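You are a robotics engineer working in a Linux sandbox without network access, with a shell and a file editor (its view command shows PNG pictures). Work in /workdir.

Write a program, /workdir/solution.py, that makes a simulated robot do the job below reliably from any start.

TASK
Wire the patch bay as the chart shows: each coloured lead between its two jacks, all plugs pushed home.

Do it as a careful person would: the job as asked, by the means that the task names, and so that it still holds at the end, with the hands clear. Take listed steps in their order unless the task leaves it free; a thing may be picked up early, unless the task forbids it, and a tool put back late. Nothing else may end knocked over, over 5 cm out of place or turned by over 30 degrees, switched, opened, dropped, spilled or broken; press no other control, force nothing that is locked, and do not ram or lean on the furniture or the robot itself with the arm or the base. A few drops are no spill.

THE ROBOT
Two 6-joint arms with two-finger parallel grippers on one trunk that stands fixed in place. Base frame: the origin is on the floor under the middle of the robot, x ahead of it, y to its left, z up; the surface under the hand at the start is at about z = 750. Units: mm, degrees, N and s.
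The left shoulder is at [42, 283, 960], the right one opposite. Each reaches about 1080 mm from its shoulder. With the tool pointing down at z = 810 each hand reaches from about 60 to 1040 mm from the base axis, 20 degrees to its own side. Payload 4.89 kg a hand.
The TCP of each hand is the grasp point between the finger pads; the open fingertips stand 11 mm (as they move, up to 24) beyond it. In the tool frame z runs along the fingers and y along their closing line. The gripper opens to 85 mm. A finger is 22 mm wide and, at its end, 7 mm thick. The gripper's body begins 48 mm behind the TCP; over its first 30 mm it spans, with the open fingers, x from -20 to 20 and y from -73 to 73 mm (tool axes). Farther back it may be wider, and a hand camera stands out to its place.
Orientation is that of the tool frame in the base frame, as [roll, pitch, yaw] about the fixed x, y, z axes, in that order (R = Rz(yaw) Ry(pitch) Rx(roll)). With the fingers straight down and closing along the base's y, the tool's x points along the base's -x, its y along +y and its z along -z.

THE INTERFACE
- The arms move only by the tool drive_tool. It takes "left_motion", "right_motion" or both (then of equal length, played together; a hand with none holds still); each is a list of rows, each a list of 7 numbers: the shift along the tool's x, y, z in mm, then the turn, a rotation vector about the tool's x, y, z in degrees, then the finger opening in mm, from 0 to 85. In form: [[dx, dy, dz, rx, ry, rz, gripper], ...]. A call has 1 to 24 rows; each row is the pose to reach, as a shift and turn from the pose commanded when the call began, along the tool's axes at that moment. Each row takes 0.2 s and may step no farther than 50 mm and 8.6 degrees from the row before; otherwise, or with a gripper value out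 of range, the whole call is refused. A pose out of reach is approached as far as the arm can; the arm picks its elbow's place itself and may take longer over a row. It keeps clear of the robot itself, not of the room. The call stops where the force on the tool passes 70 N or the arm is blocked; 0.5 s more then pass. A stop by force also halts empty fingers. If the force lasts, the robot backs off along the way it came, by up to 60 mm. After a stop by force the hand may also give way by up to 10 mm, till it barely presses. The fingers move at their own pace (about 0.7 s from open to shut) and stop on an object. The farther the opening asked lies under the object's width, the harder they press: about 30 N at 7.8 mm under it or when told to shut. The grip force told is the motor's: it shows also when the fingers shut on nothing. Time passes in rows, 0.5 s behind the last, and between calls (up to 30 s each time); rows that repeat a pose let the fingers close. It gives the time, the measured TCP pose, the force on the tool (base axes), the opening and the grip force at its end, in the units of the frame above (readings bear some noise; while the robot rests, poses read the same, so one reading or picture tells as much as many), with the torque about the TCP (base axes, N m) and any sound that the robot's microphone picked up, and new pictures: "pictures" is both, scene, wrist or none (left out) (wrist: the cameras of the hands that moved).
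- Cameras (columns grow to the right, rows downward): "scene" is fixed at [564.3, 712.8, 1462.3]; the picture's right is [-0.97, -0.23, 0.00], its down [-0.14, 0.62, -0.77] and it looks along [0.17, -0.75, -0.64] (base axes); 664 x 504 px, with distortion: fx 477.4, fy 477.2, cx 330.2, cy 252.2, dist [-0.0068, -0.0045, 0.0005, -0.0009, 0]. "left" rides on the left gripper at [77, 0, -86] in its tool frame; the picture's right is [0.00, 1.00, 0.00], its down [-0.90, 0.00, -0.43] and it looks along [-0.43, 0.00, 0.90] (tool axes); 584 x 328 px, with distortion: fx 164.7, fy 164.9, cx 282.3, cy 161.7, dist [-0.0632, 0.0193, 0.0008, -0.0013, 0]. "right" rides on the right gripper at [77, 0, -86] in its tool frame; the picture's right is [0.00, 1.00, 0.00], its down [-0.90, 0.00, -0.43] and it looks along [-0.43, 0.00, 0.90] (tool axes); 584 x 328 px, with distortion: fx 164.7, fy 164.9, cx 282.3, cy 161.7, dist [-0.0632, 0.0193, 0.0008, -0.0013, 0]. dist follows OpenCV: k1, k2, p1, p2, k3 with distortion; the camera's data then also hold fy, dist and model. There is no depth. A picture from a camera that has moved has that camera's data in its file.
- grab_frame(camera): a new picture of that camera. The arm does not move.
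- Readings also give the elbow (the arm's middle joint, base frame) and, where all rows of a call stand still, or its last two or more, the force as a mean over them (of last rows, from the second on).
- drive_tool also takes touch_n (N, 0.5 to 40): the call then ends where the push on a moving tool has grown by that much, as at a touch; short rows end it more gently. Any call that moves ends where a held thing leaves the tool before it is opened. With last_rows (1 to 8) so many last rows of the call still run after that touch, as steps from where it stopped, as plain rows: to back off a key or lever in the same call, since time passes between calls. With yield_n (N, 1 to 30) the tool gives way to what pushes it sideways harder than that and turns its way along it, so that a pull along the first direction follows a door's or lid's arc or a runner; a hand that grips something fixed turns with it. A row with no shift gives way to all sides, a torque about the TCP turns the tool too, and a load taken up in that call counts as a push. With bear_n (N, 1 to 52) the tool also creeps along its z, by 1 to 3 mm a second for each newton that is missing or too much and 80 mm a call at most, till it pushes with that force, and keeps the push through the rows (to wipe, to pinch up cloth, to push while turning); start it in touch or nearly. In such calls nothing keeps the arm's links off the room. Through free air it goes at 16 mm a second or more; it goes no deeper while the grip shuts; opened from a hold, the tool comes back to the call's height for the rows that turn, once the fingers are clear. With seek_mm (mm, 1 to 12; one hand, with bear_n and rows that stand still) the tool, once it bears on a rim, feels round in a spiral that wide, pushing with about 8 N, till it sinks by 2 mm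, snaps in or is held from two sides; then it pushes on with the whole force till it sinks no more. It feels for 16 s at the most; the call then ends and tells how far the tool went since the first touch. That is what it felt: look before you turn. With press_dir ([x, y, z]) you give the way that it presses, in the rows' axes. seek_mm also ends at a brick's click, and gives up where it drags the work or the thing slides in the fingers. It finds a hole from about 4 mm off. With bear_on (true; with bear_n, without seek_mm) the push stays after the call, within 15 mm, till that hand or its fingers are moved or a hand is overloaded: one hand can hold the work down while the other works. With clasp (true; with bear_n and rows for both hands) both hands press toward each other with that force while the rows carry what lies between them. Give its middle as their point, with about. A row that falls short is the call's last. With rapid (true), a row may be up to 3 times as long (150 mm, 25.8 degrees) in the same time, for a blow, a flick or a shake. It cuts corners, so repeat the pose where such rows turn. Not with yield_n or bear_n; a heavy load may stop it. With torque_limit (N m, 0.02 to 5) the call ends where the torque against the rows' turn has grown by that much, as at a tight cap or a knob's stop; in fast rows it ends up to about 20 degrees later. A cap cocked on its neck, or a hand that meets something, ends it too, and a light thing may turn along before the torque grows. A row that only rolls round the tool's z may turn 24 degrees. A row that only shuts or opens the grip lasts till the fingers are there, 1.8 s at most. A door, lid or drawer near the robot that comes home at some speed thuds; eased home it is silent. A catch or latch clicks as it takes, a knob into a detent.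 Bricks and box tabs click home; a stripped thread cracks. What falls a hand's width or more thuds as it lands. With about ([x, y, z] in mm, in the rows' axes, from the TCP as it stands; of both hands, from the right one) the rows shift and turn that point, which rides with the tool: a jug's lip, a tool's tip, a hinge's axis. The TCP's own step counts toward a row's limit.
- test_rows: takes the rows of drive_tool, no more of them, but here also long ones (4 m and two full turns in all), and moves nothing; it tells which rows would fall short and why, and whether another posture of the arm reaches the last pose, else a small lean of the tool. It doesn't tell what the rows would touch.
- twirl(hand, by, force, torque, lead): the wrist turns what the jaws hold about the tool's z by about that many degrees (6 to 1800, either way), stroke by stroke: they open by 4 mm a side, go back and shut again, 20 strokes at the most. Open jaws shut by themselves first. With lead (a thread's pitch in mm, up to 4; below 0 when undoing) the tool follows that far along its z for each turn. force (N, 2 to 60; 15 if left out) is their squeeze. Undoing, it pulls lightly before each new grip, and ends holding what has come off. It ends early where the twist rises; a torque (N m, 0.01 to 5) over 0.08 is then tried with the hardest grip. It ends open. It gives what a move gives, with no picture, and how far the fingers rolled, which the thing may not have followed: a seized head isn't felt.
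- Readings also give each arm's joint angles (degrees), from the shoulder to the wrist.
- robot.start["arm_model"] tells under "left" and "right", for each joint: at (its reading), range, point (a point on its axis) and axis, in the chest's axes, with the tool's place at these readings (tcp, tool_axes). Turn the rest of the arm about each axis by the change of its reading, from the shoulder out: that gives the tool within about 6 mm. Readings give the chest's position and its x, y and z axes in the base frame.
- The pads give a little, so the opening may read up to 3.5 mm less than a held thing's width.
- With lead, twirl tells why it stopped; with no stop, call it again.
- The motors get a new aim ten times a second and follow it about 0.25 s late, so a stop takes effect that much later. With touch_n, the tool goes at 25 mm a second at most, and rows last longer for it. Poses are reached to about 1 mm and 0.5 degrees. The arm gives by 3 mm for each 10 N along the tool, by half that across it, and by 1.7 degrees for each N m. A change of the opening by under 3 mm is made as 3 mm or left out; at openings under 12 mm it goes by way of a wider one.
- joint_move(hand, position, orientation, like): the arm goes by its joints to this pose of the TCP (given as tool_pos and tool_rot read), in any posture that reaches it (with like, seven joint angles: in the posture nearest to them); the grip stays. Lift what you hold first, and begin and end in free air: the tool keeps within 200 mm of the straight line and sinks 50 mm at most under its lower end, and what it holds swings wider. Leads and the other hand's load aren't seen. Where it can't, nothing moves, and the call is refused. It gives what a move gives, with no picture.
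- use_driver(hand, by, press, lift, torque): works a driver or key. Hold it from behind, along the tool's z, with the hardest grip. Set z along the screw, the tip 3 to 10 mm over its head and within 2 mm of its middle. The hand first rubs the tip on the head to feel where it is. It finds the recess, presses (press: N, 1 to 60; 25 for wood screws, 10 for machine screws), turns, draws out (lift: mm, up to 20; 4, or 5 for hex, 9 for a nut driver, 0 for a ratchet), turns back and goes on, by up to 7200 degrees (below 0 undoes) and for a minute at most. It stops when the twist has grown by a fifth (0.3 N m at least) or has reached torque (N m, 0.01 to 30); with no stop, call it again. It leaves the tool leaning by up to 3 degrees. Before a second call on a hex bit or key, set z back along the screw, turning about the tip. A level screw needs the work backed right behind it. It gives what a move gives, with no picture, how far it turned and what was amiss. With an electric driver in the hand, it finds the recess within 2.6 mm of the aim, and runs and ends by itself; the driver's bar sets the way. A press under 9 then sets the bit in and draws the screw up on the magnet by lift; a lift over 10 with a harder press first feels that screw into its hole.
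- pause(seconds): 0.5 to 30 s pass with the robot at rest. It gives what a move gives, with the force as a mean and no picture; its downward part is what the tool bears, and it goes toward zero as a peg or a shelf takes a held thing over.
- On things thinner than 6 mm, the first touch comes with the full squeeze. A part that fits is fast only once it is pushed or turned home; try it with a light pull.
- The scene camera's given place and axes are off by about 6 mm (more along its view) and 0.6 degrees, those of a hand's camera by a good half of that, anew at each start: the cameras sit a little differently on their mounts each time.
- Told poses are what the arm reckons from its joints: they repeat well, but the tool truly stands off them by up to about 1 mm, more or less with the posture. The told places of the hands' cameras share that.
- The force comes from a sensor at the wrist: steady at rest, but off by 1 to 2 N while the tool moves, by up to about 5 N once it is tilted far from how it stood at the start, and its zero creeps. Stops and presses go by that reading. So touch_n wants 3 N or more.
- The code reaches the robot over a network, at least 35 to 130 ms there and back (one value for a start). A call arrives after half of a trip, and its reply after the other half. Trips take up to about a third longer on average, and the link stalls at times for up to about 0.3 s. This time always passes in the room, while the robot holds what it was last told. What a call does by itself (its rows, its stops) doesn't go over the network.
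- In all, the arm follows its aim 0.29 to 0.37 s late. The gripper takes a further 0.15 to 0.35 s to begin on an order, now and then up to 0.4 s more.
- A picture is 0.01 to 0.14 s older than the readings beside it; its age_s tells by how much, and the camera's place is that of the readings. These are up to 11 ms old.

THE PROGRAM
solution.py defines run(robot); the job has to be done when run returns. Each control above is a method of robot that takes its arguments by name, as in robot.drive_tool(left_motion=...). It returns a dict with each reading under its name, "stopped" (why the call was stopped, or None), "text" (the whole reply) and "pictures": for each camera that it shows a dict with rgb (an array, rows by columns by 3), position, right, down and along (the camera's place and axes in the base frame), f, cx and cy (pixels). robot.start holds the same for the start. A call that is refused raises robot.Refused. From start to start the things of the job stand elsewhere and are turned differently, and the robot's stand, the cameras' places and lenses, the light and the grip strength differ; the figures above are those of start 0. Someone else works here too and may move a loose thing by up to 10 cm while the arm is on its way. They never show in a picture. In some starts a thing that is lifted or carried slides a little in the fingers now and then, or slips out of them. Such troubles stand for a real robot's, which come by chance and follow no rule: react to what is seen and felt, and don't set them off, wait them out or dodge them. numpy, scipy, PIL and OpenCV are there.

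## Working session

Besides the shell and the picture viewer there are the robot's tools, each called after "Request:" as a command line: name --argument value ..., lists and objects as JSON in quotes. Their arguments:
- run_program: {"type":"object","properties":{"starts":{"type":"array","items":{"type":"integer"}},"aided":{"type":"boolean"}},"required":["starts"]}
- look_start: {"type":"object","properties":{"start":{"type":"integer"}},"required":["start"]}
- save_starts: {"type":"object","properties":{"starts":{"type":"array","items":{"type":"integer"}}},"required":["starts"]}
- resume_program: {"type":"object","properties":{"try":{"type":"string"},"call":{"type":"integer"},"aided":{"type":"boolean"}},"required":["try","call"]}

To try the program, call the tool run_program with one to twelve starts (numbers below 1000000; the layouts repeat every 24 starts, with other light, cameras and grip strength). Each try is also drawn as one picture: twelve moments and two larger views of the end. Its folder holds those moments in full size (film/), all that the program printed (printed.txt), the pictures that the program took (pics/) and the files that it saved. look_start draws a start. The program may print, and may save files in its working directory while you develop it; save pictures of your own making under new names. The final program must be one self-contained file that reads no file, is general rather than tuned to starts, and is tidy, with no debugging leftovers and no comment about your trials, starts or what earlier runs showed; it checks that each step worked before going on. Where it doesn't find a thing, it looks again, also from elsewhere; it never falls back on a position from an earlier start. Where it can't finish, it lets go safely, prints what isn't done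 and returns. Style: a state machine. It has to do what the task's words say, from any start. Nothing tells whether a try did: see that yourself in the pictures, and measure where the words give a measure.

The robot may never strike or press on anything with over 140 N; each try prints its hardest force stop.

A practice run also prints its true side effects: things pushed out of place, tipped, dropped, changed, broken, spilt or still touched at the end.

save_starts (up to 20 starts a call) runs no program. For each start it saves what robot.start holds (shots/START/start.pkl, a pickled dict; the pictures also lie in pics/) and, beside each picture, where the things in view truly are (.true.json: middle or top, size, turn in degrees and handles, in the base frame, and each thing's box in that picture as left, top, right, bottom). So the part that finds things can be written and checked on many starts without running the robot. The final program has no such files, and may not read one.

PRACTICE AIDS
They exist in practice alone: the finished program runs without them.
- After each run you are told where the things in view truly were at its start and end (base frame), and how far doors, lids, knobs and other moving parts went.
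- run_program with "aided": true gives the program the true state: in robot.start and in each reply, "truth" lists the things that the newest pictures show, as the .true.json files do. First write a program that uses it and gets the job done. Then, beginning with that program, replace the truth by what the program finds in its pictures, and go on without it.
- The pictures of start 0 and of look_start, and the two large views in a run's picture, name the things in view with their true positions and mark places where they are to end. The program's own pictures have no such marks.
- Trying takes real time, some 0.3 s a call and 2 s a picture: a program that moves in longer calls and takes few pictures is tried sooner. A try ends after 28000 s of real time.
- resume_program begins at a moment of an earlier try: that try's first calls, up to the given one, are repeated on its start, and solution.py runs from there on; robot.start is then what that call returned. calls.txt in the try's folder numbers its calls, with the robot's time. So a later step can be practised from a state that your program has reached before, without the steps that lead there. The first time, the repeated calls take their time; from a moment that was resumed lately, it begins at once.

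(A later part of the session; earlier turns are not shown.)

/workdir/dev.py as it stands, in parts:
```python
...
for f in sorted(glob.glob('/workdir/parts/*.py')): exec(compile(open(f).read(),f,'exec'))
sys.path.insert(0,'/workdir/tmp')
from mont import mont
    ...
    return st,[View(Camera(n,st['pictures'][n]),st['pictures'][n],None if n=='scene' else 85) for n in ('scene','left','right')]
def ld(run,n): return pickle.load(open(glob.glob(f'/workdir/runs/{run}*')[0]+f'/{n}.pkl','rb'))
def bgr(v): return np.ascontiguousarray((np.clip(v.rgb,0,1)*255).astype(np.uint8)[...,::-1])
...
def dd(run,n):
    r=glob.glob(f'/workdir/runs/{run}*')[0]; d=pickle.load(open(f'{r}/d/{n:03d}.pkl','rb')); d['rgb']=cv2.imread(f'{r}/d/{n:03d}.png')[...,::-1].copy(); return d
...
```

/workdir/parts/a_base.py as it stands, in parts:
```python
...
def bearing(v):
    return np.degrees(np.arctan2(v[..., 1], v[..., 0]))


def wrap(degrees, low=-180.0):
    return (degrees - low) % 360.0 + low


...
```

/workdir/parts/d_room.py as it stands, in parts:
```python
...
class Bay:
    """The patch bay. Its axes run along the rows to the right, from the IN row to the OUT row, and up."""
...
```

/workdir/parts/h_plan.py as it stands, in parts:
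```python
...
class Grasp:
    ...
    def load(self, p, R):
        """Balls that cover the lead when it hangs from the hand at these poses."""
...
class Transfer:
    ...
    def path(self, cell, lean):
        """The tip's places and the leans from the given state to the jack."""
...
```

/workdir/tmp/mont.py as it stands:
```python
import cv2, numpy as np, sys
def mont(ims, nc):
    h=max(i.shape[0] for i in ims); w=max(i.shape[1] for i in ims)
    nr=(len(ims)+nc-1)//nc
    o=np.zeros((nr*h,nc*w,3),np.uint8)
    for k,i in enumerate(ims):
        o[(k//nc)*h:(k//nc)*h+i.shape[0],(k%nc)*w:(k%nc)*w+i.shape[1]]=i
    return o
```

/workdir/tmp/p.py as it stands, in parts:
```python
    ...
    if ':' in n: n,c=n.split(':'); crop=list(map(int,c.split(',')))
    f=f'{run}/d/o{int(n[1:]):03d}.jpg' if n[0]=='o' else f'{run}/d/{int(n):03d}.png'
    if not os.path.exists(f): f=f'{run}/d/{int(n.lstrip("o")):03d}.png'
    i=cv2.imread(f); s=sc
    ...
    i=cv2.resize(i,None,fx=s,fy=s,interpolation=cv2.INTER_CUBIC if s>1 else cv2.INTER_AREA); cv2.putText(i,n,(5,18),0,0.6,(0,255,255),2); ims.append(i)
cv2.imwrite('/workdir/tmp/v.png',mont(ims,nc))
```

```bash
cd /workdir; tmp/lg 012_start14 60
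```

```text
[ 75.7 c33 p13] align [-9. 5. 0.] 0.073
[ 75.7 c34 p14] fixtures: bay [ 845. -117. 802.] -85.1 0.073 0.055
[ 85.9 c38 p16] locate [-2. -1. 0.] -0.5 0.098
[ 85.9 c38 p16] STATE find_lead red
[ 95.5 c44 p19] direct 2.1 least 1.6 2 plugs ('right', 35.0, 0.5, -90, (1.637604659544722, 255.0))
[ 95.5 c44 p19] STATE take_first red
[ 100.9 c46 p20] last look [-0. 0.1 0. ] 0.1 1.02 1.0 | TRUE along -0.2 off [-1.3 0.3 -0. ] ang 0.9
[ 107.8 c50 p20] width 13.7 28.1 [-0.8 -0.2 0.9] [ 0. -1.3 -0.7]
[ 109.3 c51 p20] STATE bring_first red
[ 124.0 c56 p21] in hand TRUE along -0.0 off [-0.7 -1.2 0. ] ang 0.2
[ 124.0 c56 p21] hanging [-35. 61. -72.] 6 0.49
[ 124.0 c56 p21] side -136 5.7 (0, 0) 11.0
[ 133.2 c61 p23] in hand TRUE along -0.0 off [ 0. -1.3 0. ] ang 0.2
[ 141.6 c68 p23] peck 0 0 7.3
[ 161.0 c84 p24] STATE find_second red
[ 171.7 c89 p26] second [[5.0, -1.0, 0.0, 0.66, [-0.45, 0.2]]]
[ 176.4 c91 p27] second [[8.0, -41.0, 25.0, 0.83, [0.33, 0.22]]]
[ 176.4 c91 p27] TRUE along 2.0 off [0.1 2.7 0.2] ang 22.6
[ 184.6 c94 p28] second [[8.0, -41.0, 25.0, 0.81, [0.32, 0.22]]]
[ 184.6 c94 p28] TRUE along 1.8 off [0.2 2.6 0.2] ang 22.2
[ 189.3 c96 p29] fixtures: bay [ 845. -117. 802.] -85.1 0.071 0.067
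[ 189.3 c96 p29] STATE find_lead blue
[ 202.1 c102 p32] direct 1000.0 least 7.5 2 plugs None
[ 202.1 c102 p32] move 12.5
[ 202.1 c102 p32] STATE move_lead blue
[ 202.1 c102 p32] grasp blue right cord 228 55 False 3.3 [ 834. -560. 776.] to [666. -84. 757.] 90
[ 212.6 c107 p33] width 3.9 28.4 [-0.3 -0.1 -0.2] [-1.2 -0.4 1.5]
[ 237.4 c116 p34] STATE find_lead blue
[ 245.9 c122 p37] direct 1000.0 least 7.5 2 plugs None
[ 245.9 c122 p37] move 10.4
[ 245.9 c122 p37] STATE move_lead blue
[ 245.9 c122 p37] grasp blue left cord 209 58 True 2.5 [648. -80. 762.] to [666. -84. 757.] 90
[ 267.1 c130 p38] width 3.6 27.6 [-0.1 0.7 0.1] [-4. -0.4 1.1]
[ 284.6 c137 p39] STATE find_lead blue
[ 293.6 c143 p42] direct 8.0 least 7.5 2 plugs ('right', 35.0, 0.5, -90, (7.4722971899843404, 270.0))
[ 293.6 c143 p42] STATE take_first blue
[ 303.3 c146 p43] last look [-0.6 -0.2 0. ] 0.0 0.92 1.0 | TRUE along 0.7 off [0.4 0.1 0. ] ang 0.2
[ 310.1 c150 p43] width 14.0 28.1 [-0.6 0. -0. ] [ 0.5 -1.1 -1.3]
[ 311.6 c151 p43] STATE bring_first blue
[ 324.3 c155 p44] in hand TRUE along 1.1 off [-0.3 -0.6 0. ] ang 1.0
[ 324.3 c155 p44] hanging [ 37. 55. -73.] 12 0.09
[ 324.3 c155 p44] SETBACK the lead does not hang freely
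[ 350.4 c165 p46] fixtures: bay [ 845. -117. 802.] -85.1 0.071 0.067
[ 350.4 c165 p46] STATE find_lead blue
[ 362.5 c171 p49] direct 100.7 least 7.5 2 plugs ('right', 45.0, 7.9, 83, (92.83807354430789, 285.0))
[ 362.5 c171 p49] move 8.1
[ 362.5 c171 p49] STATE move_lead blue
[ 362.5 c171 p49] grasp blue left plug 70 False 0.1 [692. -5. 757.] to [666. -84. 757.] 90
[ 376.8 c175 p50] last look [1.9 0.3 0. ] 2.4 1.01 1.0 | TRUE along -0.4 off [ 0.1 0.4 -1.7] ang 8.1
[ 382.1 c177 p50] width 14.0 27.8 [-0.1 0.1 0.3] [0.8 1.1 0. ]
[ 399.6 c184 p51] STATE find_lead blue
[ 412.5 c191 p54] direct 8.7 least 7.5 2 plugs ('right', 45.0, 1.3, -107, (7.44532786878609, 285.0))
[ 412.5 c191 p54] STATE take_first blue
[ 421.4 c194 p55] last look [-1.4 -0.5 1.4] 15.6 0.97 1.0 | TRUE along 5.6 off [ 4.7 -3.5 1.8] ang 63.9
[ 427.1 c196 p55] width 13.7 27.8 [-0.2 -0.1 0.2] [0.5 0. 0.1]
[ 428.6 c197 p55] STATE bring_first blue
[ 438.9 c201 p56] in hand TRUE along 2.0 off [ 0.5 -0.9 0. ] ang 0.9
[ 438.9 c201 p56] hanging [-11. 20. -74.] 27 0.4
[ 438.9 c201 p56] side -166 14.4 (0, 1) 11.0
[ 449.9 c206 p58] in hand TRUE along 2.1 off [ 0.3 -0.3 0. ] ang 0.3
[ 460.6 c215 p58] peck 0 0 9.4
[ 480.0 c231 p59] STATE find_second blue
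[ 488.6 c236 p61] second [[-37.0, -93.0, 1.0, 0.77, [0.19, -0.66]]]
[ 488.6 c236 p61] TRUE along 4.0 off [ 3.4 -2.4 2.9] ang 53.7
[ 494.7 c238 p62] second [[-39.0, -93.0, -1.0, 0.8, [0.19, -0.67]]]
[ 494.7 c238 p62] TRUE along 3.8 off [ 3.6 -0.7 1.3] ang 54.1
[ 494.7 c238 p62] STATE unplug blue
[ 503.0 c241 p63] last look [0. 0. 0.] 0.0 0.76 1.0 | TRUE along 0.0 off [-0.8 0.3 0. ] ang 0.0
[ 510.2 c245 p63] width 14.0 27.5 [0.7 0.2 0.3] [ 2.6 -0.5 -1.1]
[ 513.5 c246 p63] sound ['heard: pop']
[ 513.5 c246 p63] pulled [ 0.4 -0.8 -1.6] 14.0
[ 515.4 c247 p63] STATE bring_first blue
[ 520.0 c250 p64] in hand TRUE along 0.2 off [-0.5 0.4 0. ] ang 0.2
[ 520.0 c250 p64] hanging [-31. 20. -75.] 24 0.52
[ 520.0 c250 p64] side -138 10.2 (0, 1) -4.0
[ 529.2 c255 p66] in hand TRUE along -0.4 off [0.2 0.8 0. ] ang 0.1
[ 540.2 c264 p66] peck 0 0 10.9
[ 555.0 c276 p67] STATE find_second blue
[ 563.9 c281 p69] second [[-28.0, -93.0, -1.0, 0.83, [0.23, -0.61]]]
[ 563.9 c281 p69] TRUE along 3.0 off [3.9 0.2 0.9] ang 51.6
[ 569.8 c283 p70] second [[-28.0, -93.0, -1.0, 0.84, [0.28, -0.63]]]
[ 569.8 c283 p70] TRUE along 3.1 off [3.7 0.1 0.9] ang 51.1
[ 569.8 c283 p70] STATE unplug blue
[ 578.1 c286 p71] last look [0. 0. 0.] 0.0 0.76 1.0 | TRUE along 1.0 off [-1.1 0.4 -0. ] ang 1.0
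[ 583.3 c288 p71] width 14.0 27.8 [ 0.5 0. -0. ] [ 1.7 -0.1 -0.8]
[ 586.7 c289 p71] sound ['heard: pop']
[ 586.7 c289 p71] pulled [ 1. -0.8 -1.6] 14.0
[ 588.6 c290 p71] STATE bring_first blue
[ 593.2 c293 p72] in hand TRUE along 1.0 off [-0.5 0.5 -0. ] ang 0.9
[ 593.2 c293 p72] hanging [-29. 14. -72.] 27 0.53
[ 593.2 c293 p72] side -131 10.2 (0, 1) -4.0
[ 602.3 c298 p74] in hand TRUE along 1.0 off [0.1 0.4 0. ] ang 1.1
[ 610.9 c305 p74] peck 0 0 8.2
[ 627.6 c319 p75] STATE find_second blue
[ 637.0 c324 p77] second [[-28.0, -93.0, 0.0, 0.86, [0.32, -0.6]], [-95.0, 45.0, -41.0, 0.62, [0.44, -0.51]]]
[ 637.0 c324 p77] TRUE along 3.2 off [ 4.7 -1.2 2.1] ang 46.0
[ 643.0 c326 p78] second [[-28.0, -93.0, -1.0, 0.85, [0.32, -0.6]], [-5.0, 2.0, 1.0, 0.65, [0.41, -0.2]]]
[ 643.0 c326 p78] TRUE along 3.5 off [ 4.5 -0.5 1.4] ang 46.3
[ 651.5 c329 p79] fixtures: bay [ 843. -117. 802.] -85.1 0.067 0.066
[ 651.5 c329 p79] STATE find_lead yellow
[ 662.6 c335 p82] direct 6.9 least 0.6 2 plugs ('right', 35.0, 6.3, -90, (0.557911571563022, 240.0))
[ 662.6 c335 p82] move 6.4
[ 662.6 c335 p82] STATE move_lead yellow
[ 662.6 c335 p82] grasp yellow right cord 212 58 True 4.7 [ 653. -502. 769.] to [ 666. -244. 757.] 90
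[ 662.6 c335 p82] SETBACK no free way was found
[ 669.5 c337 p83] fixtures: bay [ 843. -117. 802.] -85.1 0.068 0.066
[ 669.5 c337 p83] STATE find_lead yellow
[ 680.6 c343 p86] direct 6.4 least 0.6 2 plugs ('right', 35.0, 5.8, -90, (0.557911571563022, 240.0))
[ 680.6 c343 p86] move 6.7
[ 680.6 c343 p86] STATE move_lead yellow
[ 680.6 c343 p86] grasp yellow right plug 42 False 4.9 [ 782. -489. 757.] to [ 666. -244. 757.] 90
[ 694.9 c347 p87] last look [0.2 0. 0. ] 0.3 0.7 0.77 | TRUE along 0.2 off [0. 0.4 0. ] ang 0.9
[ 696.9 c348 p87] creep stop stopped in row 2 (right hand): the arm was blocked (forearm on something outside); the com [ 0.1 -0.4 0.1] [ 736. -475. 816.]
[ 696.9 c348 p87] SETBACK stopped in row 2 (right hand): the arm was blocked (forearm on something outside); the commanded pose is now the measured one
[ 706.4 c352 p88] fixtures: bay [ 843. -117. 802.] -85.1 0.067 0.066
[ 706.4 c352 p88] STATE find_lead yellow
[ 720.9 c359 p91] direct 6.5 least 0.6 2 plugs ('right', 35.0, 5.9, -90, (0.557911571563022, 240.0))
[ 720.9 c359 p91] move 4.7
[ 720.9 c359 p91] STATE move_lead yellow
[ 720.9 c359 p91] grasp yellow right cord 221 58 True 3.3 [ 656. -515. 775.] to [ 716. -281. 757.] 105
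[ 729.8 c363 p92] width 3.9 28.3 [ 0.1 0.4 -0.2] [-1.5 0.1 1.5]
[ 750.0 c371 p93] STATE find_lead yellow
[ 758.7 c377 p96] direct 4.7 least 0.6 2 plugs ('right', 35.0, 4.2, -90, (0.557911571563022, 240.0))
[ 758.7 c377 p96] STATE take_first yellow
[ 770.6 c381 p97] last look [0.2 0.1 0. ] 0.1 0.91 1.0 | TRUE along 0.8 off [-1. 0.4 0. ] ang 0.2
[ 775.6 c383 p97] width 14.0 27.3 [-0.2 -0.1 -0.3] [-0.4 -1.1 -1.1]
[ 777.1 c384 p97] STATE bring_first yellow
[ 789.9 c388 p98] in hand TRUE along 1.1 off [-0. -0.5 0. ] ang 0.3
[ 789.9 c388 p98] hanging [ 26. 61. -43.] 7 0.07
[ 789.9 c388 p98] SETBACK the lead does not hang freely
[ 789.9 c388 p98] ABORT
[ 789.9 c391 p101] END real 673
```

```bash
cd /workdir; cat > tmp/pm.py <<'E'
import sys; sys.path.insert(0,'/workdir/tmp')
from mont import *
import glob,os
# pm.py ncol scale RUN/N[:crop] ...
nc=int(sys.argv[1]); sc=float(sys.argv[2]); ims=[]
for a in sys.argv[3:]:
    if '/' in a: r,n=a.split('/')
    else: n=a
    run=glob.glob('/workdir/runs/'+r.replace('s','_start'))[0]
    crop=None
    if ':' in n: n,c=n.split(':'); crop=list(map(int,c.split(',')))
    f=f'{run}/d/o{int(n[1:]):03d}.jpg' if n[0]=='o' else f'{run}/d/{int(n):03d}.png'
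    if not os.path.exists(f): f=f'{run}/d/{int(n.lstrip("o")):03d}.png'
    i=cv2.imread(f); s=sc
    if crop: i=i[crop[1]:crop[3],crop[0]:crop[2]]; s=sc*min(584/i.shape[1],328/i.shape[0])
    elif i.shape[0]>400: s=sc*.8
    i=cv2.resize(i,None,fx=s,fy=s,interpolation=cv2.INTER_CUBIC if s>1 else cv2.INTER_AREA); cv2.putText(i,r+'/'+n,(5,18),0,0.6,(0,255,255),2); ims.append(i)
cv2.imwrite('/workdir/tmp/v.png',mont(ims,nc))
E
python3 tmp/pm.py 3 1 012s0/19 26 012s5/19 26 012s9/19 26 012s14/21 44 56 64 72 98
```

```text
(no output)
```

View /workdir/tmp/v.png

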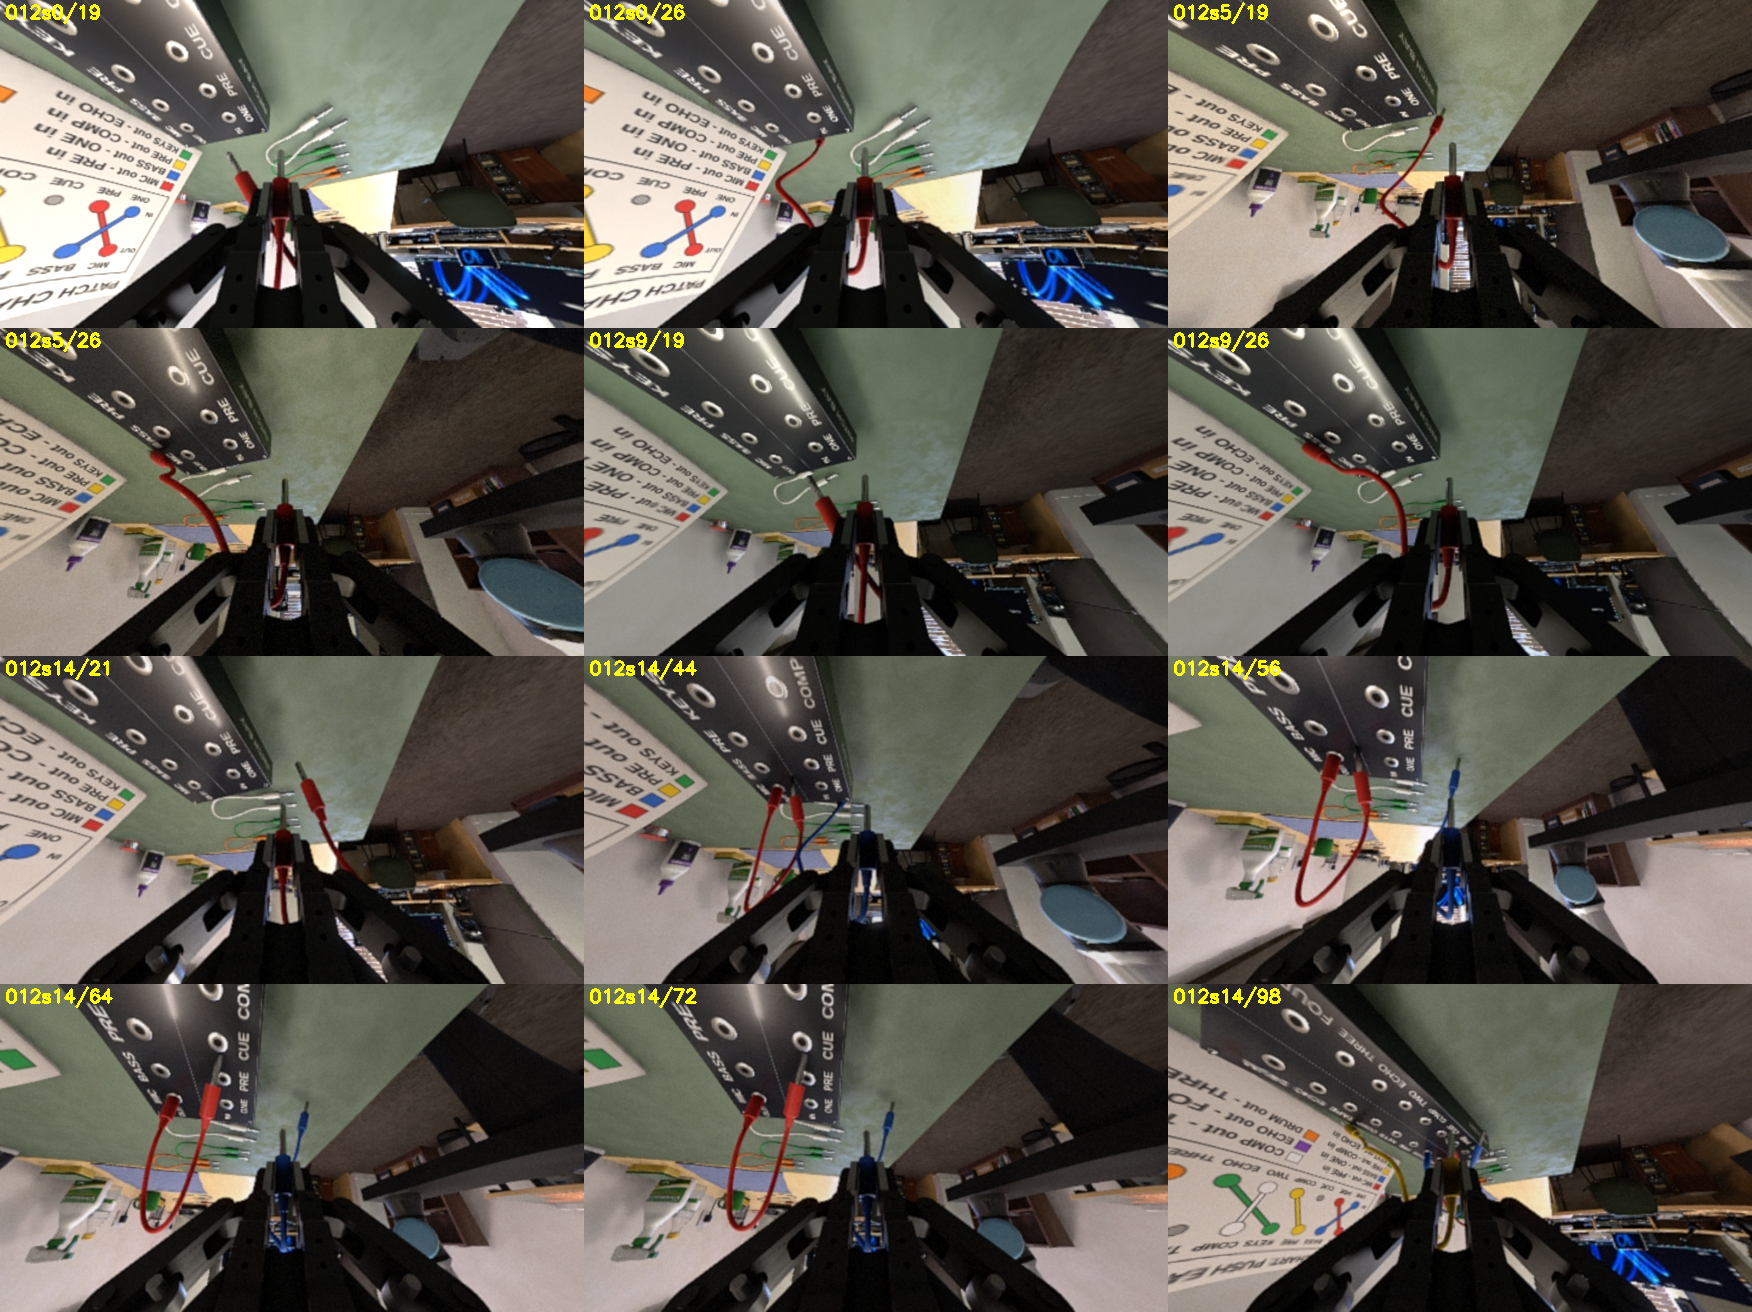

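```bash
cd /workdir; cat > tmp/t1.py <<'E'
from dev import *
for run,ns,col in (('012_start0',(18,19,25,26),'red'),('012_start5',(18,19,25,26),'red'),('012_start9',(18,19,25,26),'red'),('012_start14',(20,21,22,23),'red'),('012_start14',(43,44,55,56,57,58,64,65,66,72),'blue'),('012_start14',(97,98),'yellow')):
    for n in ns:
        d=dd(run,n); p,R,w=d['arms'][d['cam']]
        bay=Bay(*d['bay'])
        out=[]
        for t in d['truth']:
            if t['name']==col+' plug':
                c=np.array(t['centre']); out.append((((c-p)@R).round().tolist(),((c-p)@bay.axes).round().tolist(),round(t['yaw']),round(t['tilt'])))
            if t['name']==col+' lead': out.append(('lead',((np.array(t['centre'])-p)@bay.axes).round().tolist(),t.get('size')))
        print(run,n,d['cam'],'tcp',((p-bay.centre)@bay.axes).round(),'lean',wrap(bearing(-R[:,2])-bay.yaw).round(),out)
print(d['truth'][0])
E
./py tmp/t1.py
```

```text
012_start0 18 right tcp [-227. -251.   15.] lean 38.0 [('lead', [12.0, 33.0, -55.0], None), ([-14.0, 3.0, 85.0], [-50.0, -35.0, -60.0], -157, 90), ([-13.0, 42.0, 85.0], [-75.0, -4.0, -60.0], -156, 90)]
012_start0 19 right tcp [-125. -103.  120.] lean -16.0 [('lead', [-15.0, -7.0, 54.0], None), ([-0.0, -0.0, 29.0], [-16.0, 5.0, -24.0], 52, 0), ([-1.0, -32.0, 41.0], [-15.0, 37.0, -32.0], 50, 34)]
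012_start0 25 right tcp [-257. -284.   13.] lean 15.0 [('lead', [25.0, 33.0, -56.0], None), ([-10.0, 1.0, 85.0], [-61.0, -15.0, -58.0], -177, 89), ([-18.0, 89.0, 72.0], [-69.0, 73.0, -57.0], 150, 93)]
012_start0 26 right tcp [-124. -103.  121.] lean -16.0 [('lead', [-19.0, 59.0, -26.0], None), ([2.0, -0.0, 28.0], [-14.0, 4.0, -24.0], 36, 4), ([0.0, -72.0, 174.0], [-76.0, 97.0, -142.0], 156, 33)]
012_start5 18 right tcp [-266.  -62.   25.] lean 11.0 [('lead', [33.0, 25.0, -65.0], None), ([-12.0, 2.0, 87.0], [-53.0, -9.0, -70.0], -154, 90), ([-11.0, 41.0, 87.0], [-60.0, 30.0, -70.0], -154, 90)]
012_start5 19 right tcp [-122. -104.  119.] lean -16.0 [('lead', [-43.0, 55.0, -20.0], None), ([2.0, 0.0, 28.0], [-18.0, 5.0, -21.0], 79, 2), ([23.0, -21.0, 173.0], [-97.0, 50.0, -138.0], -123, 26)]
012_start5 25 right tcp [ -26. -172.   17.] lean -4.0 [('lead', [15.0, -28.0, -59.0], None), ([-15.0, -1.0, 85.0], [-61.0, 4.0, -61.0], -157, 82), ([-49.0, 63.0, 35.0], [5.0, 63.0, -60.0], 116, 96)]
012_start5 26 right tcp [-124. -103.  121.] lean -16.0 [('lead', [18.0, 58.0, -22.0], None), ([1.0, -0.0, 28.0], [-14.0, 4.0, -23.0], 37, 7), ([27.0, -157.0, 114.0], [2.0, 163.0, -109.0], 127, 56)]
012_start9 18 right tcp [-256. -186.   16.] lean -6.0 [('lead', [31.0, 16.0, -56.0], None), ([-14.0, 2.0, 86.0], [-61.0, 9.0, -61.0], 177, 90), ([-14.0, 42.0, 86.0], [-57.0, 49.0, -61.0], 177, 90)]
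012_start9 19 right tcp [-125. -103.  122.] lean -20.0 [('lead', [-17.0, -7.0, 52.0], None), ([3.0, 1.0, 31.0], [-15.0, 5.0, -27.0], 65, 0), ([2.0, -32.0, 38.0], [-8.0, 37.0, -33.0], 59, 33)]
012_start9 25 right tcp [-302. -151.   16.] lean -3.0 [('lead', [35.0, 22.0, -60.0], None), ([-15.0, 2.0, 86.0], [-61.0, 5.0, -61.0], -177, 89), ([-21.0, 81.0, 74.0], [-44.0, 83.0, -59.0], 151, 95)]
012_start9 26 right tcp [-125. -104.  121.] lean -20.0 [('lead', [9.0, 56.0, -28.0], None), ([0.0, 0.0, 29.0], [-15.0, 6.0, -24.0], 53, 1), ([38.0, -163.0, 109.0], [25.0, 165.0, -111.0], 79, 57)]
012_start14 20 right tcp [-275. -191.   17.] lean -15.0 [('lead', [34.0, 10.0, -57.0], None), ([-16.0, 1.0, 86.0], [-59.0, 17.0, -62.0], 169, 90), ([-16.0, 41.0, 86.0], [-49.0, 55.0, -62.0], 169, 90)]
012_start14 21 right tcp [-125. -104.  121.] lean -19.0 [('lead', [-16.0, -33.0, 36.0], None), ([-1.0, -0.0, 30.0], [-17.0, 6.0, -24.0], 65, 0), ([33.0, 22.0, 63.0], [-17.0, -18.0, -71.0], 68, 17)]
012_start14 22 right tcp [-123.   36.  150.] lean 11.0 [('lead', [5.0, -39.0, 37.0], None), ([-1.0, -0.0, 30.0], [-18.0, -3.0, -23.0], 95, 0), ([42.0, 39.0, 62.0], [6.0, -39.0, -74.0], 98, 11)]
012_start14 23 right tcp [-124.   34.   69.] lean 11.0 [('lead', [-7.0, -27.0, 62.0], None), ([-1.0, -0.0, 30.0], [-18.0, -3.0, -24.0], 95, 0), ([15.0, 37.0, 30.0], [2.0, -38.0, -33.0], 99, 13)]
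012_start14 43 right tcp [-122. -206.   17.] lean 8.0 [('lead', [39.0, 42.0, -62.0], None), ([-16.0, 1.0, 84.0], [-59.0, -7.0, -62.0], -168, 90), ([-38.0, 125.0, 48.0], [-34.0, 121.0, -59.0], 143, 98)]
012_start14 44 right tcp [ -83. -100.  121.] lean -5.0 [('lead', [-51.0, 51.0, -21.0], None), ([-1.0, -0.0, 28.0], [-17.0, 2.0, -23.0], 54, 1), ([-16.0, -40.0, 184.0], [-116.0, 50.0, -141.0], -153, 33)]
012_start14 55 right tcp [-104. -231.   40.] lean 73.0 [('lead', [11.0, 63.0, -77.0], None), ([-7.0, -0.0, 88.0], [-8.0, -30.0, -82.0], -24, 54), ([-88.0, 120.0, 52.0], [-99.0, 89.0, -85.0], 180, 90)]
012_start14 56 right tcp [-84. -95. 120.] lean 10.0 [('lead', [-74.0, 5.0, -12.0], None), ([3.0, 0.0, 26.0], [-16.0, -3.0, -21.0], 95, 1), ([28.0, 7.0, 164.0], [-93.0, -24.0, -136.0], -74, 11)]
012_start14 57 right tcp [-85.  35. 150.] lean 11.0 [('lead', [-61.0, -18.0, -23.0], None), ([3.0, 0.0, 26.0], [-15.0, -3.0, -21.0], 96, 1), ([41.0, 82.0, 146.0], [-57.0, -94.0, -133.0], -78, 37)]
012_start14 58 right tcp [-84.  35.  67.] lean 10.0 [('lead', [-67.0, -21.0, 26.0], None), ([3.0, 0.0, 26.0], [-16.0, -3.0, -20.0], 95, 0), ([-10.0, 87.0, 91.0], [-55.0, -98.0, -57.0], -28, 47)]
012_start14 64 right tcp [-87. -95. 120.] lean 11.0 [('lead', [-71.0, -11.0, -14.0], None), ([3.0, -0.0, 27.0], [-13.0, -2.0, -24.0], 110, 0), ([6.0, 34.0, 162.0], [-80.0, -50.0, -136.0], -58, 14)]
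012_start14 65 right tcp [-86.  30. 151.] lean -4.0 [('lead', [-54.0, -16.0, -27.0], None), ([3.0, -0.0, 27.0], [-14.0, 2.0, -24.0], 95, 0), ([50.0, 96.0, 131.0], [-41.0, -93.0, -136.0], -74, 37)]
012_start14 66 right tcp [-86.  31.  69.] lean -4.0 [('lead', [-62.0, -21.0, 22.0], None), ([3.0, 0.0, 27.0], [-13.0, 1.0, -24.0], 95, 0), ([8.0, 98.0, 67.0], [-39.0, -96.0, -59.0], -17, 44)]
012_start14 72 right tcp [-87. -95. 121.] lean 10.0 [('lead', [-70.0, -12.0, -14.0], None), ([2.0, -0.0, 26.0], [-13.0, -2.0, -23.0], 110, 1), ([6.0, 37.0, 162.0], [-80.0, -52.0, -137.0], -59, 14)]
012_start14 97 right tcp [  73. -136.   18.] lean -27.0 [('lead', [35.0, 4.0, -58.0], None), ([-18.0, 1.0, 85.0], [-52.0, 28.0, -63.0], 157, 90), ([-15.0, 28.0, 89.0], [-44.0, 54.0, -63.0], 167, 90)]
012_start14 98 right tcp [  23. -106.  121.] lean -34.0 [('lead', [6.0, 71.0, -27.0], None), ([-1.0, 0.0, 28.0], [-14.0, 9.0, -23.0], 44, 0), ([-8.0, -158.0, 149.0], [12.0, 183.0, -117.0], 88, 53)]
{'name': 'red lead', 'centre': [833.0, 43.0, 892.0], 'corners': [[848.0, 65.0, 920.0], [809.0, 51.0, 920.0], [809.0, 10.0, 841.0], [865.0, 24.0, 845.0]], 'top_z': 932.0}
```

View /workdir/runs/012_start9/film.png

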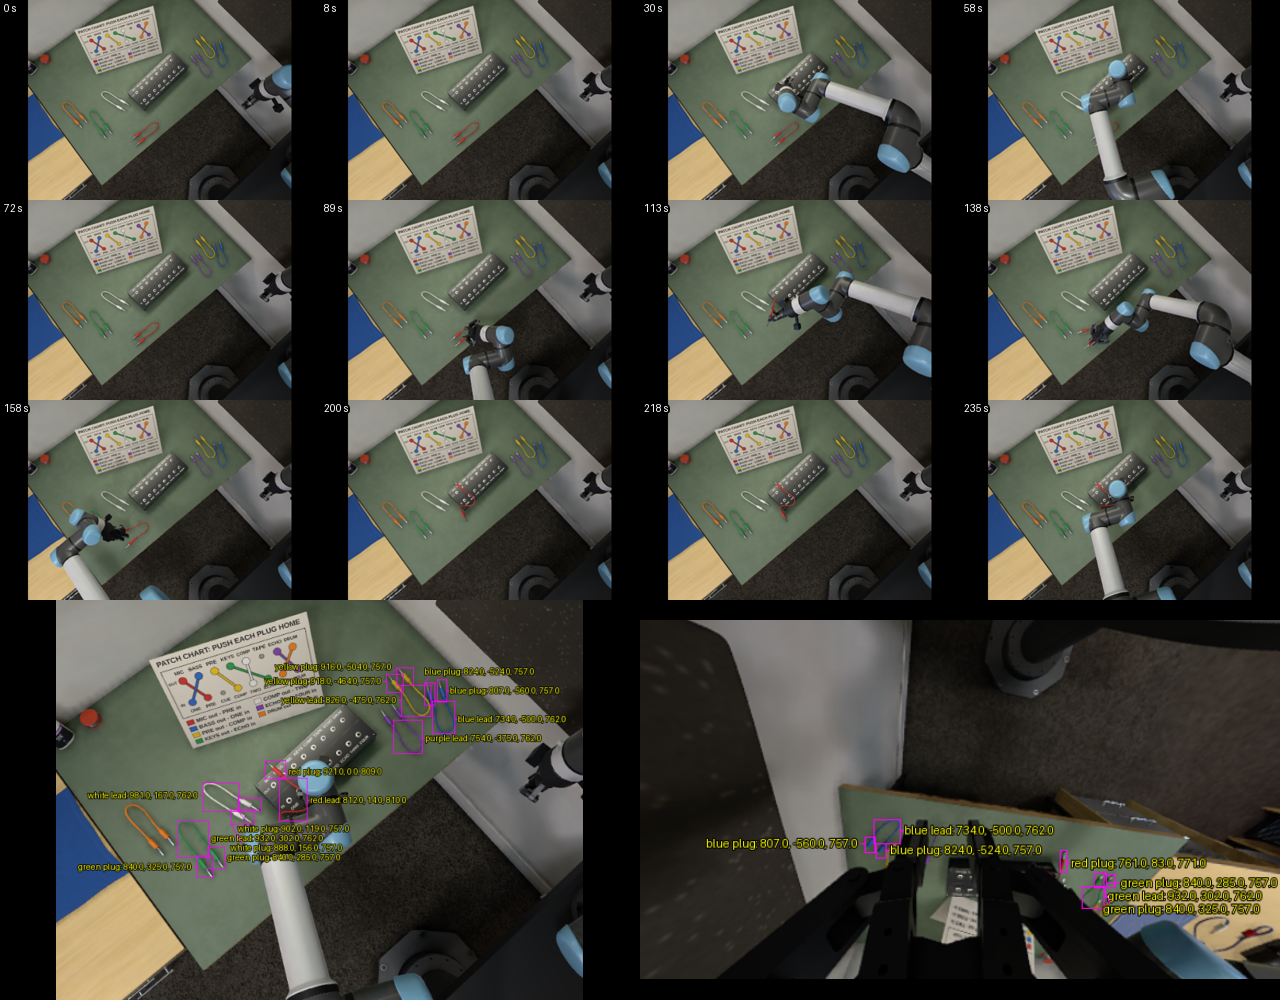

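```bash
cd /workdir; cat tmp/x_hang.py; grep -E "route|hanging|STATE bring" runs/012_start14/log.txt | head -70 | grep -A2 "STATE bring" | cut -c1-170; for s in 0 5 9; do grep -A2 "STATE bring" runs/012_start$s/log.txt | cut -c1-170; done; head -60 runs/011_start14/log.txt | grep -v -E "route|look_at|calib|fixt" | cut -c1-200
```

```text
class Job(Job):
    def choose_lead(self):
        self.colour={0:'red',1:'white',2:'green'}[int(abs(self.work.robot.start['left_tool_pos'][2]*10))%3]
        view=self.work.look(); self.work.sense_leads([view],self.unstarted())
        if self.setbacks[self.colour]>1: return None
        return self.find_lead
    def take_first(self,grasp):
        self.pinch(grasp,self.colour); arm=grasp.arm; H=self.hold
        self.lift_lead(self.colour)
        def rec(tag):
            r=self.work.robot.grab_frame(camera='scene'); A=H.plug(arm)
            ps=[t for t in r['truth'] if t['name']==self.colour+' plug']; ld=[t for t in r['truth'] if t['name']==self.colour+' lead']
            F=frame(UP,heading(lean))
            cv2.imwrite(f'h_{tag}.png',r['pictures']['scene']['rgb'][...,::-1])
            note('HANG',tag,[(((np.array(t['centre'])-A.centre)@F).round().tolist(),t['tilt']) for t in ps+ld if 'tilt' in t],[((np.array(t['centre'])-A.centre)@F).round().tolist() for t in ld])
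        lean=bearing(-arm.R[:,2]); note('side',self.side)
        rec('lift80'); arm.line(arm.p+UP*100); rec('lift180'); arm.line(arm.p+UP*80); rec('lift260')
        c=H.plug(arm).centre; R0=arm.R.copy(); w=np.cross(H.plug(arm).axis,-UP)
        def pose(R): arm.line(c-R@H.centre,R)
        for a in (30,60,75,90): pose(spin(unit(w)*a)@R0); rec(f'up{a}')
        R1=arm.R.copy()
        for name,ax in (('x',heading(lean)),('y',heading(lean+90))):
            for a in (15,30,45,0,-15,-30,-45,0):
                pose(spin(ax*a)@R1); rec(f'{name}{a}')
        for d in (heading(lean)*120,heading(lean+90)*120):
            arm.line(arm.p+d,step=40); rec('fast'); arm.line(arm.p-d,step=40); rec('back')
        for k in range(9):
            arm.line(arm.p-UP*30,step=8); rec(f'down{k}_tipz{H.plug(arm).at(TIP)[2]-750:.0f}')
            if H.plug(arm).at(TIP)[2]<790: break
        return None
[ 109.3 c51 p20] STATE bring_first red
[ 109.3 c51 p20]     route right [0, 27, 1] [(6.4, 0.6), (0.8, 0.1)]
[ 124.0 c56 p21]    hanging [-35.  61. -72.] 6 0.49
--
[ 311.6 c151 p43] STATE bring_first blue
[ 311.6 c151 p43]     route right [0, 27, 1] [(6.5, 0.7), (0.5, 0.1)]
[ 324.3 c155 p44]    hanging [ 37.  55. -73.] 12 0.09
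--
[ 428.6 c197 p55] STATE bring_first blue
[ 428.6 c197 p55]     route right [0, 15, 1] [(7.4, 1.5), (0.7, 0.1)]
[ 438.9 c201 p56]    hanging [-11.  20. -74.] 27 0.4
--
[ 515.4 c247 p63] STATE bring_first blue
[ 110.9 c46 p18] STATE bring_first red
[ 110.9 c46 p18]     route right [0, 28, 1] [(7.5, 1.1), (0.6, 0.1)]
[ 121.8 c50 p19]    in hand TRUE along 0.2 off [-0.2 -0.1  0. ] ang 0.1
--
[ 180.8 c73 p25] STATE bring_first red
[ 180.8 c73 p25]     route right [0, 29, 1] [(5.1, 0.6), (0.7, 0.1)]
[ 192.7 c77 p26]    in hand TRUE along -0.8 off [ 1.3  1.2 -0. ] ang 4.2
[ 101.9 c47 p18] STATE bring_first red
[ 101.9 c47 p18]     route right [0, 3, 2, 11, 1] [(1.7, 0.6), (4.3, 0.6), (2.1, 0.4), (1.0, 0.1)]
[ 118.5 c52 p19]    in hand TRUE along 1.4 off [ 0.4 -0.1  0. ] ang 2.2
--
[ 170.5 c76 p25] STATE bring_first red
[ 170.5 c76 p25]     route right [0, 26, 1] [(5.5, 0.6), (1.3, 0.1)]
[ 184.2 c81 p26]    in hand TRUE along 0.3 off [ 0.5  1.  -0.1] ang 6.8
[ 107.2 c47 p18] STATE bring_first red
[ 107.2 c47 p18]     route right [0, 25, 1] [(6.2, 0.6), (0.8, 0.1)]
[ 121.5 c52 p19]    in hand TRUE along -2.8 off [0.8 1.1 0. ] ang 0.2
--
[ 178.5 c74 p25] STATE bring_first red
[ 178.5 c74 p25]     route right [0, 19, 1] [(5.5, 0.6), (1.0, 0.1)]
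[ 193.3 c79 p26]    in hand TRUE along -0.1 off [0.3 0.1 0. ] ang 1.1
[   0.0 c0 p0] STATE survey None
[  11.3 c6 p2] {'red': [(0, 0), (1, 1)], 'blue': [(0, 1), (1, 0)], 'yellow': [(0, 2), (1, 3)], 'green': [(0, 3), (1, 5)], 'white': [(0, 4), (1, 4)], 'purple': [(0, 6), (1, 7)], 'orange': [(0, 7), (1, 
[  68.6 c32 p13]    align [-3.  5.  0.] 0.099
[  68.6 c32 p13] STATE choose_lead None
[  68.6 c33 p14] STATE find_lead green
[  81.4 c39 p17] STATE plan_lead green
[  81.4 c39 p17]   direct 1000.0 least 2.1 None None None
[  81.4 c39 p17]   move 2.9
[  81.4 c39 p17] STATE move_lead green
[  81.4 c39 p17]   grasp left plug 70 False 0.1 [801. 270. 757.] to [713. 332. 779.]
[  88.0 c41 p18]    last look [3.7 3.9 0. ] 1.2 0.94 | TRUE along -5.2 off [-0.  -0.4 -0. ] ang 0.4
[  95.1 c45 p18]    width 13.7 27.9 [ 0.  0. -0.] [-0.6 -0.5  1. ]
[ 107.9 c53 p19] STATE find_lead green
```

```bash
cd /workdir; for s in 14 4 9; do echo; grep -E "HANG|side" runs/011_start$s/log.txt | sed 's/.*HANG//' | cut -c1-120 | awk 'NR<=12 || NR%3==0'; done
```

```text
[ 133.4 c65 p23] side 89.97968011467019
 lift80 [([39.0, -84.0, -99.0], 64), ([-12.0, -0.0, 3.0], 96)] [[93.0, -16.0, -31.0]]
 lift180 [([79.0, -34.0, -182.0], 17), ([-12.0, -1.0, 2.0], 96)] [[95.0, -7.0, -56.0]]
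 lift260 [([83.0, -27.0, -195.0], 12), ([-12.0, -1.0, 3.0], 95)] [[93.0, -3.0, -63.0]]
 up30 [([80.0, -33.0, -144.0], 12), ([-11.0, 0.0, -3.0], 65)] [[92.0, -16.0, -19.0]]
 up60 [([52.0, -41.0, -94.0], 10), ([-7.0, -0.0, -9.0], 36)] [[64.0, -35.0, 23.0]]
 up75 [([30.0, -46.0, -76.0], 9), ([-6.0, -0.0, -10.0], 21)] [[37.0, -44.0, 39.0]]
 up90 [([-4.0, -49.0, -71.0], 8), ([-3.0, 0.0, -12.0], 6)] [[-4.0, -49.0, 42.0]]
 x15 [([-1.0, -61.0, -91.0], 10), ([-2.0, 3.0, -11.0], 15)] [[-3.0, -65.0, 27.0]]
 x30 [([2.0, -69.0, -113.0], 11), ([-2.0, 6.0, -10.0], 30)] [[-2.0, -78.0, 9.0]]
 x45 [([2.0, -76.0, -134.0], 11), ([-3.0, 9.0, -8.0], 45)] [[-3.0, -86.0, -9.0]]
 x0 [([1.0, -49.0, -74.0], 9), ([-2.0, 0.0, -12.0], 6)] [[-2.0, -51.0, 39.0]]
 x-45 [([7.0, 29.0, -41.0], 3), ([-2.0, -9.0, -9.0], 46)] [[8.0, 40.0, 56.0]]
 y30 [([51.0, -44.0, -98.0], 10), ([-8.0, 0.0, -9.0], 36)] [[61.0, -40.0, 20.0]]
 y-15 [([-30.0, -49.0, -86.0], 9), ([1.0, -0.0, -12.0], 9)] [[-37.0, -46.0, 30.0]]
 y0 [([-44.0, -55.0, -66.0], 5), ([-2.0, -0.0, -12.0], 6)] [[-40.0, -40.0, 44.0]]
 fast [([-32.0, -60.0, -65.0], 9), ([-2.0, 0.0, -12.0], 6)] [[-38.0, -41.0, 44.0]]
 down1_tipz183 [([-37.0, -55.0, -65.0], 7), ([-2.0, 0.0, -11.0], 6)] [[-38.0, -41.0, 45.0]]
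 down4_tipz93 [([-37.0, -54.0, -66.0], 7), ([-2.0, 0.0, -12.0], 6)] [[-39.0, -40.0, 44.0]]

[ 180.5 c80 p28] side -85.57450145215815
 lift80 [([-7.0, 0.0, -0.0], 90), ([24.0, 67.0, -103.0], 70)] [[91.0, 16.0, -35.0]]
 lift180 [([-7.0, 0.0, -0.0], 90), ([82.0, 42.0, -183.0], 26)] [[96.0, 3.0, -60.0]]
 lift260 [([-7.0, -0.0, -0.0], 92), ([96.0, 33.0, -207.0], 18)] [[92.0, -3.0, -73.0]]
 up30 [([-6.0, 0.0, -3.0], 62), ([85.0, 41.0, -150.0], 18)] [[96.0, 13.0, -25.0]]
 up60 [([-4.0, -0.0, -6.0], 32), ([52.0, 44.0, -90.0], 17)] [[67.0, 34.0, 25.0]]
 up75 [([-3.0, -1.0, -6.0], 26), ([42.0, 42.0, -81.0], 15)] [[55.0, 37.0, 34.0]]
 up90 [([-3.0, -0.0, -7.0], 25), ([46.0, 45.0, -80.0], 14)] [[56.0, 36.0, 35.0]]
 x15 [([-3.0, 2.0, -7.0], 29), ([50.0, 27.0, -68.0], 15)] [[60.0, 15.0, 42.0]]
 x30 [([-3.0, 4.0, -6.0], 38), ([54.0, 5.0, -62.0], 16)] [[63.0, -12.0, 42.0]]
 x45 [([-3.0, 5.0, -5.0], 49), ([56.0, -22.0, -64.0], 15)] [[60.0, -39.0, 36.0]]
 x0 [([-3.0, -1.0, -6.0], 25), ([46.0, 43.0, -81.0], 14)] [[56.0, 36.0, 34.0]]
 x-45 [([-3.0, -0.0, -7.0], 26), ([43.0, 46.0, -79.0], 15)] [[55.0, 38.0, 35.0]]
 y30 [([-6.0, 0.0, -4.0], 55), ([82.0, 41.0, -137.0], 18)] [[93.0, 17.0, -14.0]]
 y-15 [([-3.0, -0.0, -7.0], 26), ([48.0, 45.0, -82.0], 14)] [[57.0, 36.0, 33.0]]
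 y0 [([-3.0, 0.0, -7.0], 26), ([45.0, 44.0, -82.0], 15)] [[57.0, 36.0, 33.0]]

[ 162.7 c71 p23] side -88.4250704815894
 lift80 [([-7.0, -0.0, -0.0], 90), ([47.0, 106.0, -107.0], 68)] [[93.0, 23.0, -39.0]]
 lift180 [([-7.0, 0.0, 0.0], 90), ([83.0, 44.0, -183.0], 23)] [[94.0, 4.0, -61.0]]
 lift260 [([-7.0, 0.0, 0.0], 90), ([92.0, 38.0, -195.0], 19)] [[92.0, -0.0, -67.0]]
 up30 [([-6.0, -0.0, -3.0], 61), ([78.0, 44.0, -134.0], 20)] [[93.0, 18.0, -16.0]]
 up60 [([-3.0, -0.0, -6.0], 31), ([50.0, 43.0, -80.0], 15)] [[62.0, 36.0, 31.0]]
 up75 [([-1.0, -0.0, -7.0], 16), ([26.0, 45.0, -64.0], 12)] [[31.0, 43.0, 47.0]]
 up90 [([-0.0, -0.0, -8.0], 1), ([-12.0, 43.0, -61.0], 11)] [[-10.0, 43.0, 50.0]]
 x15 [([0.0, 2.0, -6.0], 15), ([-13.0, 28.0, -46.0], 7)] [[-12.0, 20.0, 61.0]]
 x30 [([0.0, 3.0, -7.0], 15), ([-11.0, 21.0, -45.0], 9)] [[-12.0, 17.0, 62.0]]
 x45 [([-0.0, 2.0, -7.0], 16), ([-13.0, 22.0, -45.0], 8)] [[-12.0, 17.0, 62.0]]
 x0 [([-0.0, 1.0, -6.0], 1), ([-9.0, 41.0, -59.0], 11)] [[-7.0, 42.0, 52.0]]
 x-45 [([-0.0, -5.0, -5.0], 45), ([-5.0, 76.0, -121.0], 14)] [[-1.0, 87.0, 1.0]]
 y30 [([-3.0, -0.0, -6.0], 31), ([49.0, 44.0, -81.0], 15)] [[62.0, 37.0, 31.0]]
 y-15 [([2.0, -0.0, -7.0], 14), ([-28.0, 43.0, -70.0], 8)] [[-36.0, 40.0, 44.0]]
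 y0 [([-0.0, 0.0, -7.0], 1), ([8.0, 42.0, -58.0], 9)] [[-0.0, 43.0, 52.0]]
 fast [([-0.0, 0.0, -7.0], 1), ([-5.0, 51.0, -63.0], 8)] [[-7.0, 45.0, 50.0]]
 down1_tipz192 [([0.0, -0.0, -7.0], 1), ([-11.0, 44.0, -62.0], 10)] [[-9.0, 43.0, 50.0]]
 down4_tipz102 [([0.0, 0.0, -7.0], 1), ([-10.0, 43.0, -62.0], 10)] [[-9.0, 43.0, 50.0]]
 down7_tipz11 [([-1.0, -0.0, -7.0], 1), ([-7.0, 39.0, -21.0], 13)] [[-3.0, 30.0, 76.0]]
```

```bash
cd /workdir; python3 tmp/pm.py 3 1 012s14/o30 34 o35 o37 39 o40 o47 51 o52 93 o94 101; python3 - <<'E'
import pickle
st=pickle.load(open('/workdir/shots/0/start.pkl','rb')); print(st['arm_model']['right']['range'],st['arm_model']['right']['at'])
E
```

```text
[[-170.0, 170.0], [-95.0, 112.0], [0.0, 0.0], [2.0, 164.0], [-66.0, 273.0], [-170.0, 170.0], [-175.0, 175.0]] [-4.45, 1.17, 0.0, 102.5, 103.67, 90.0, -4.45]
```

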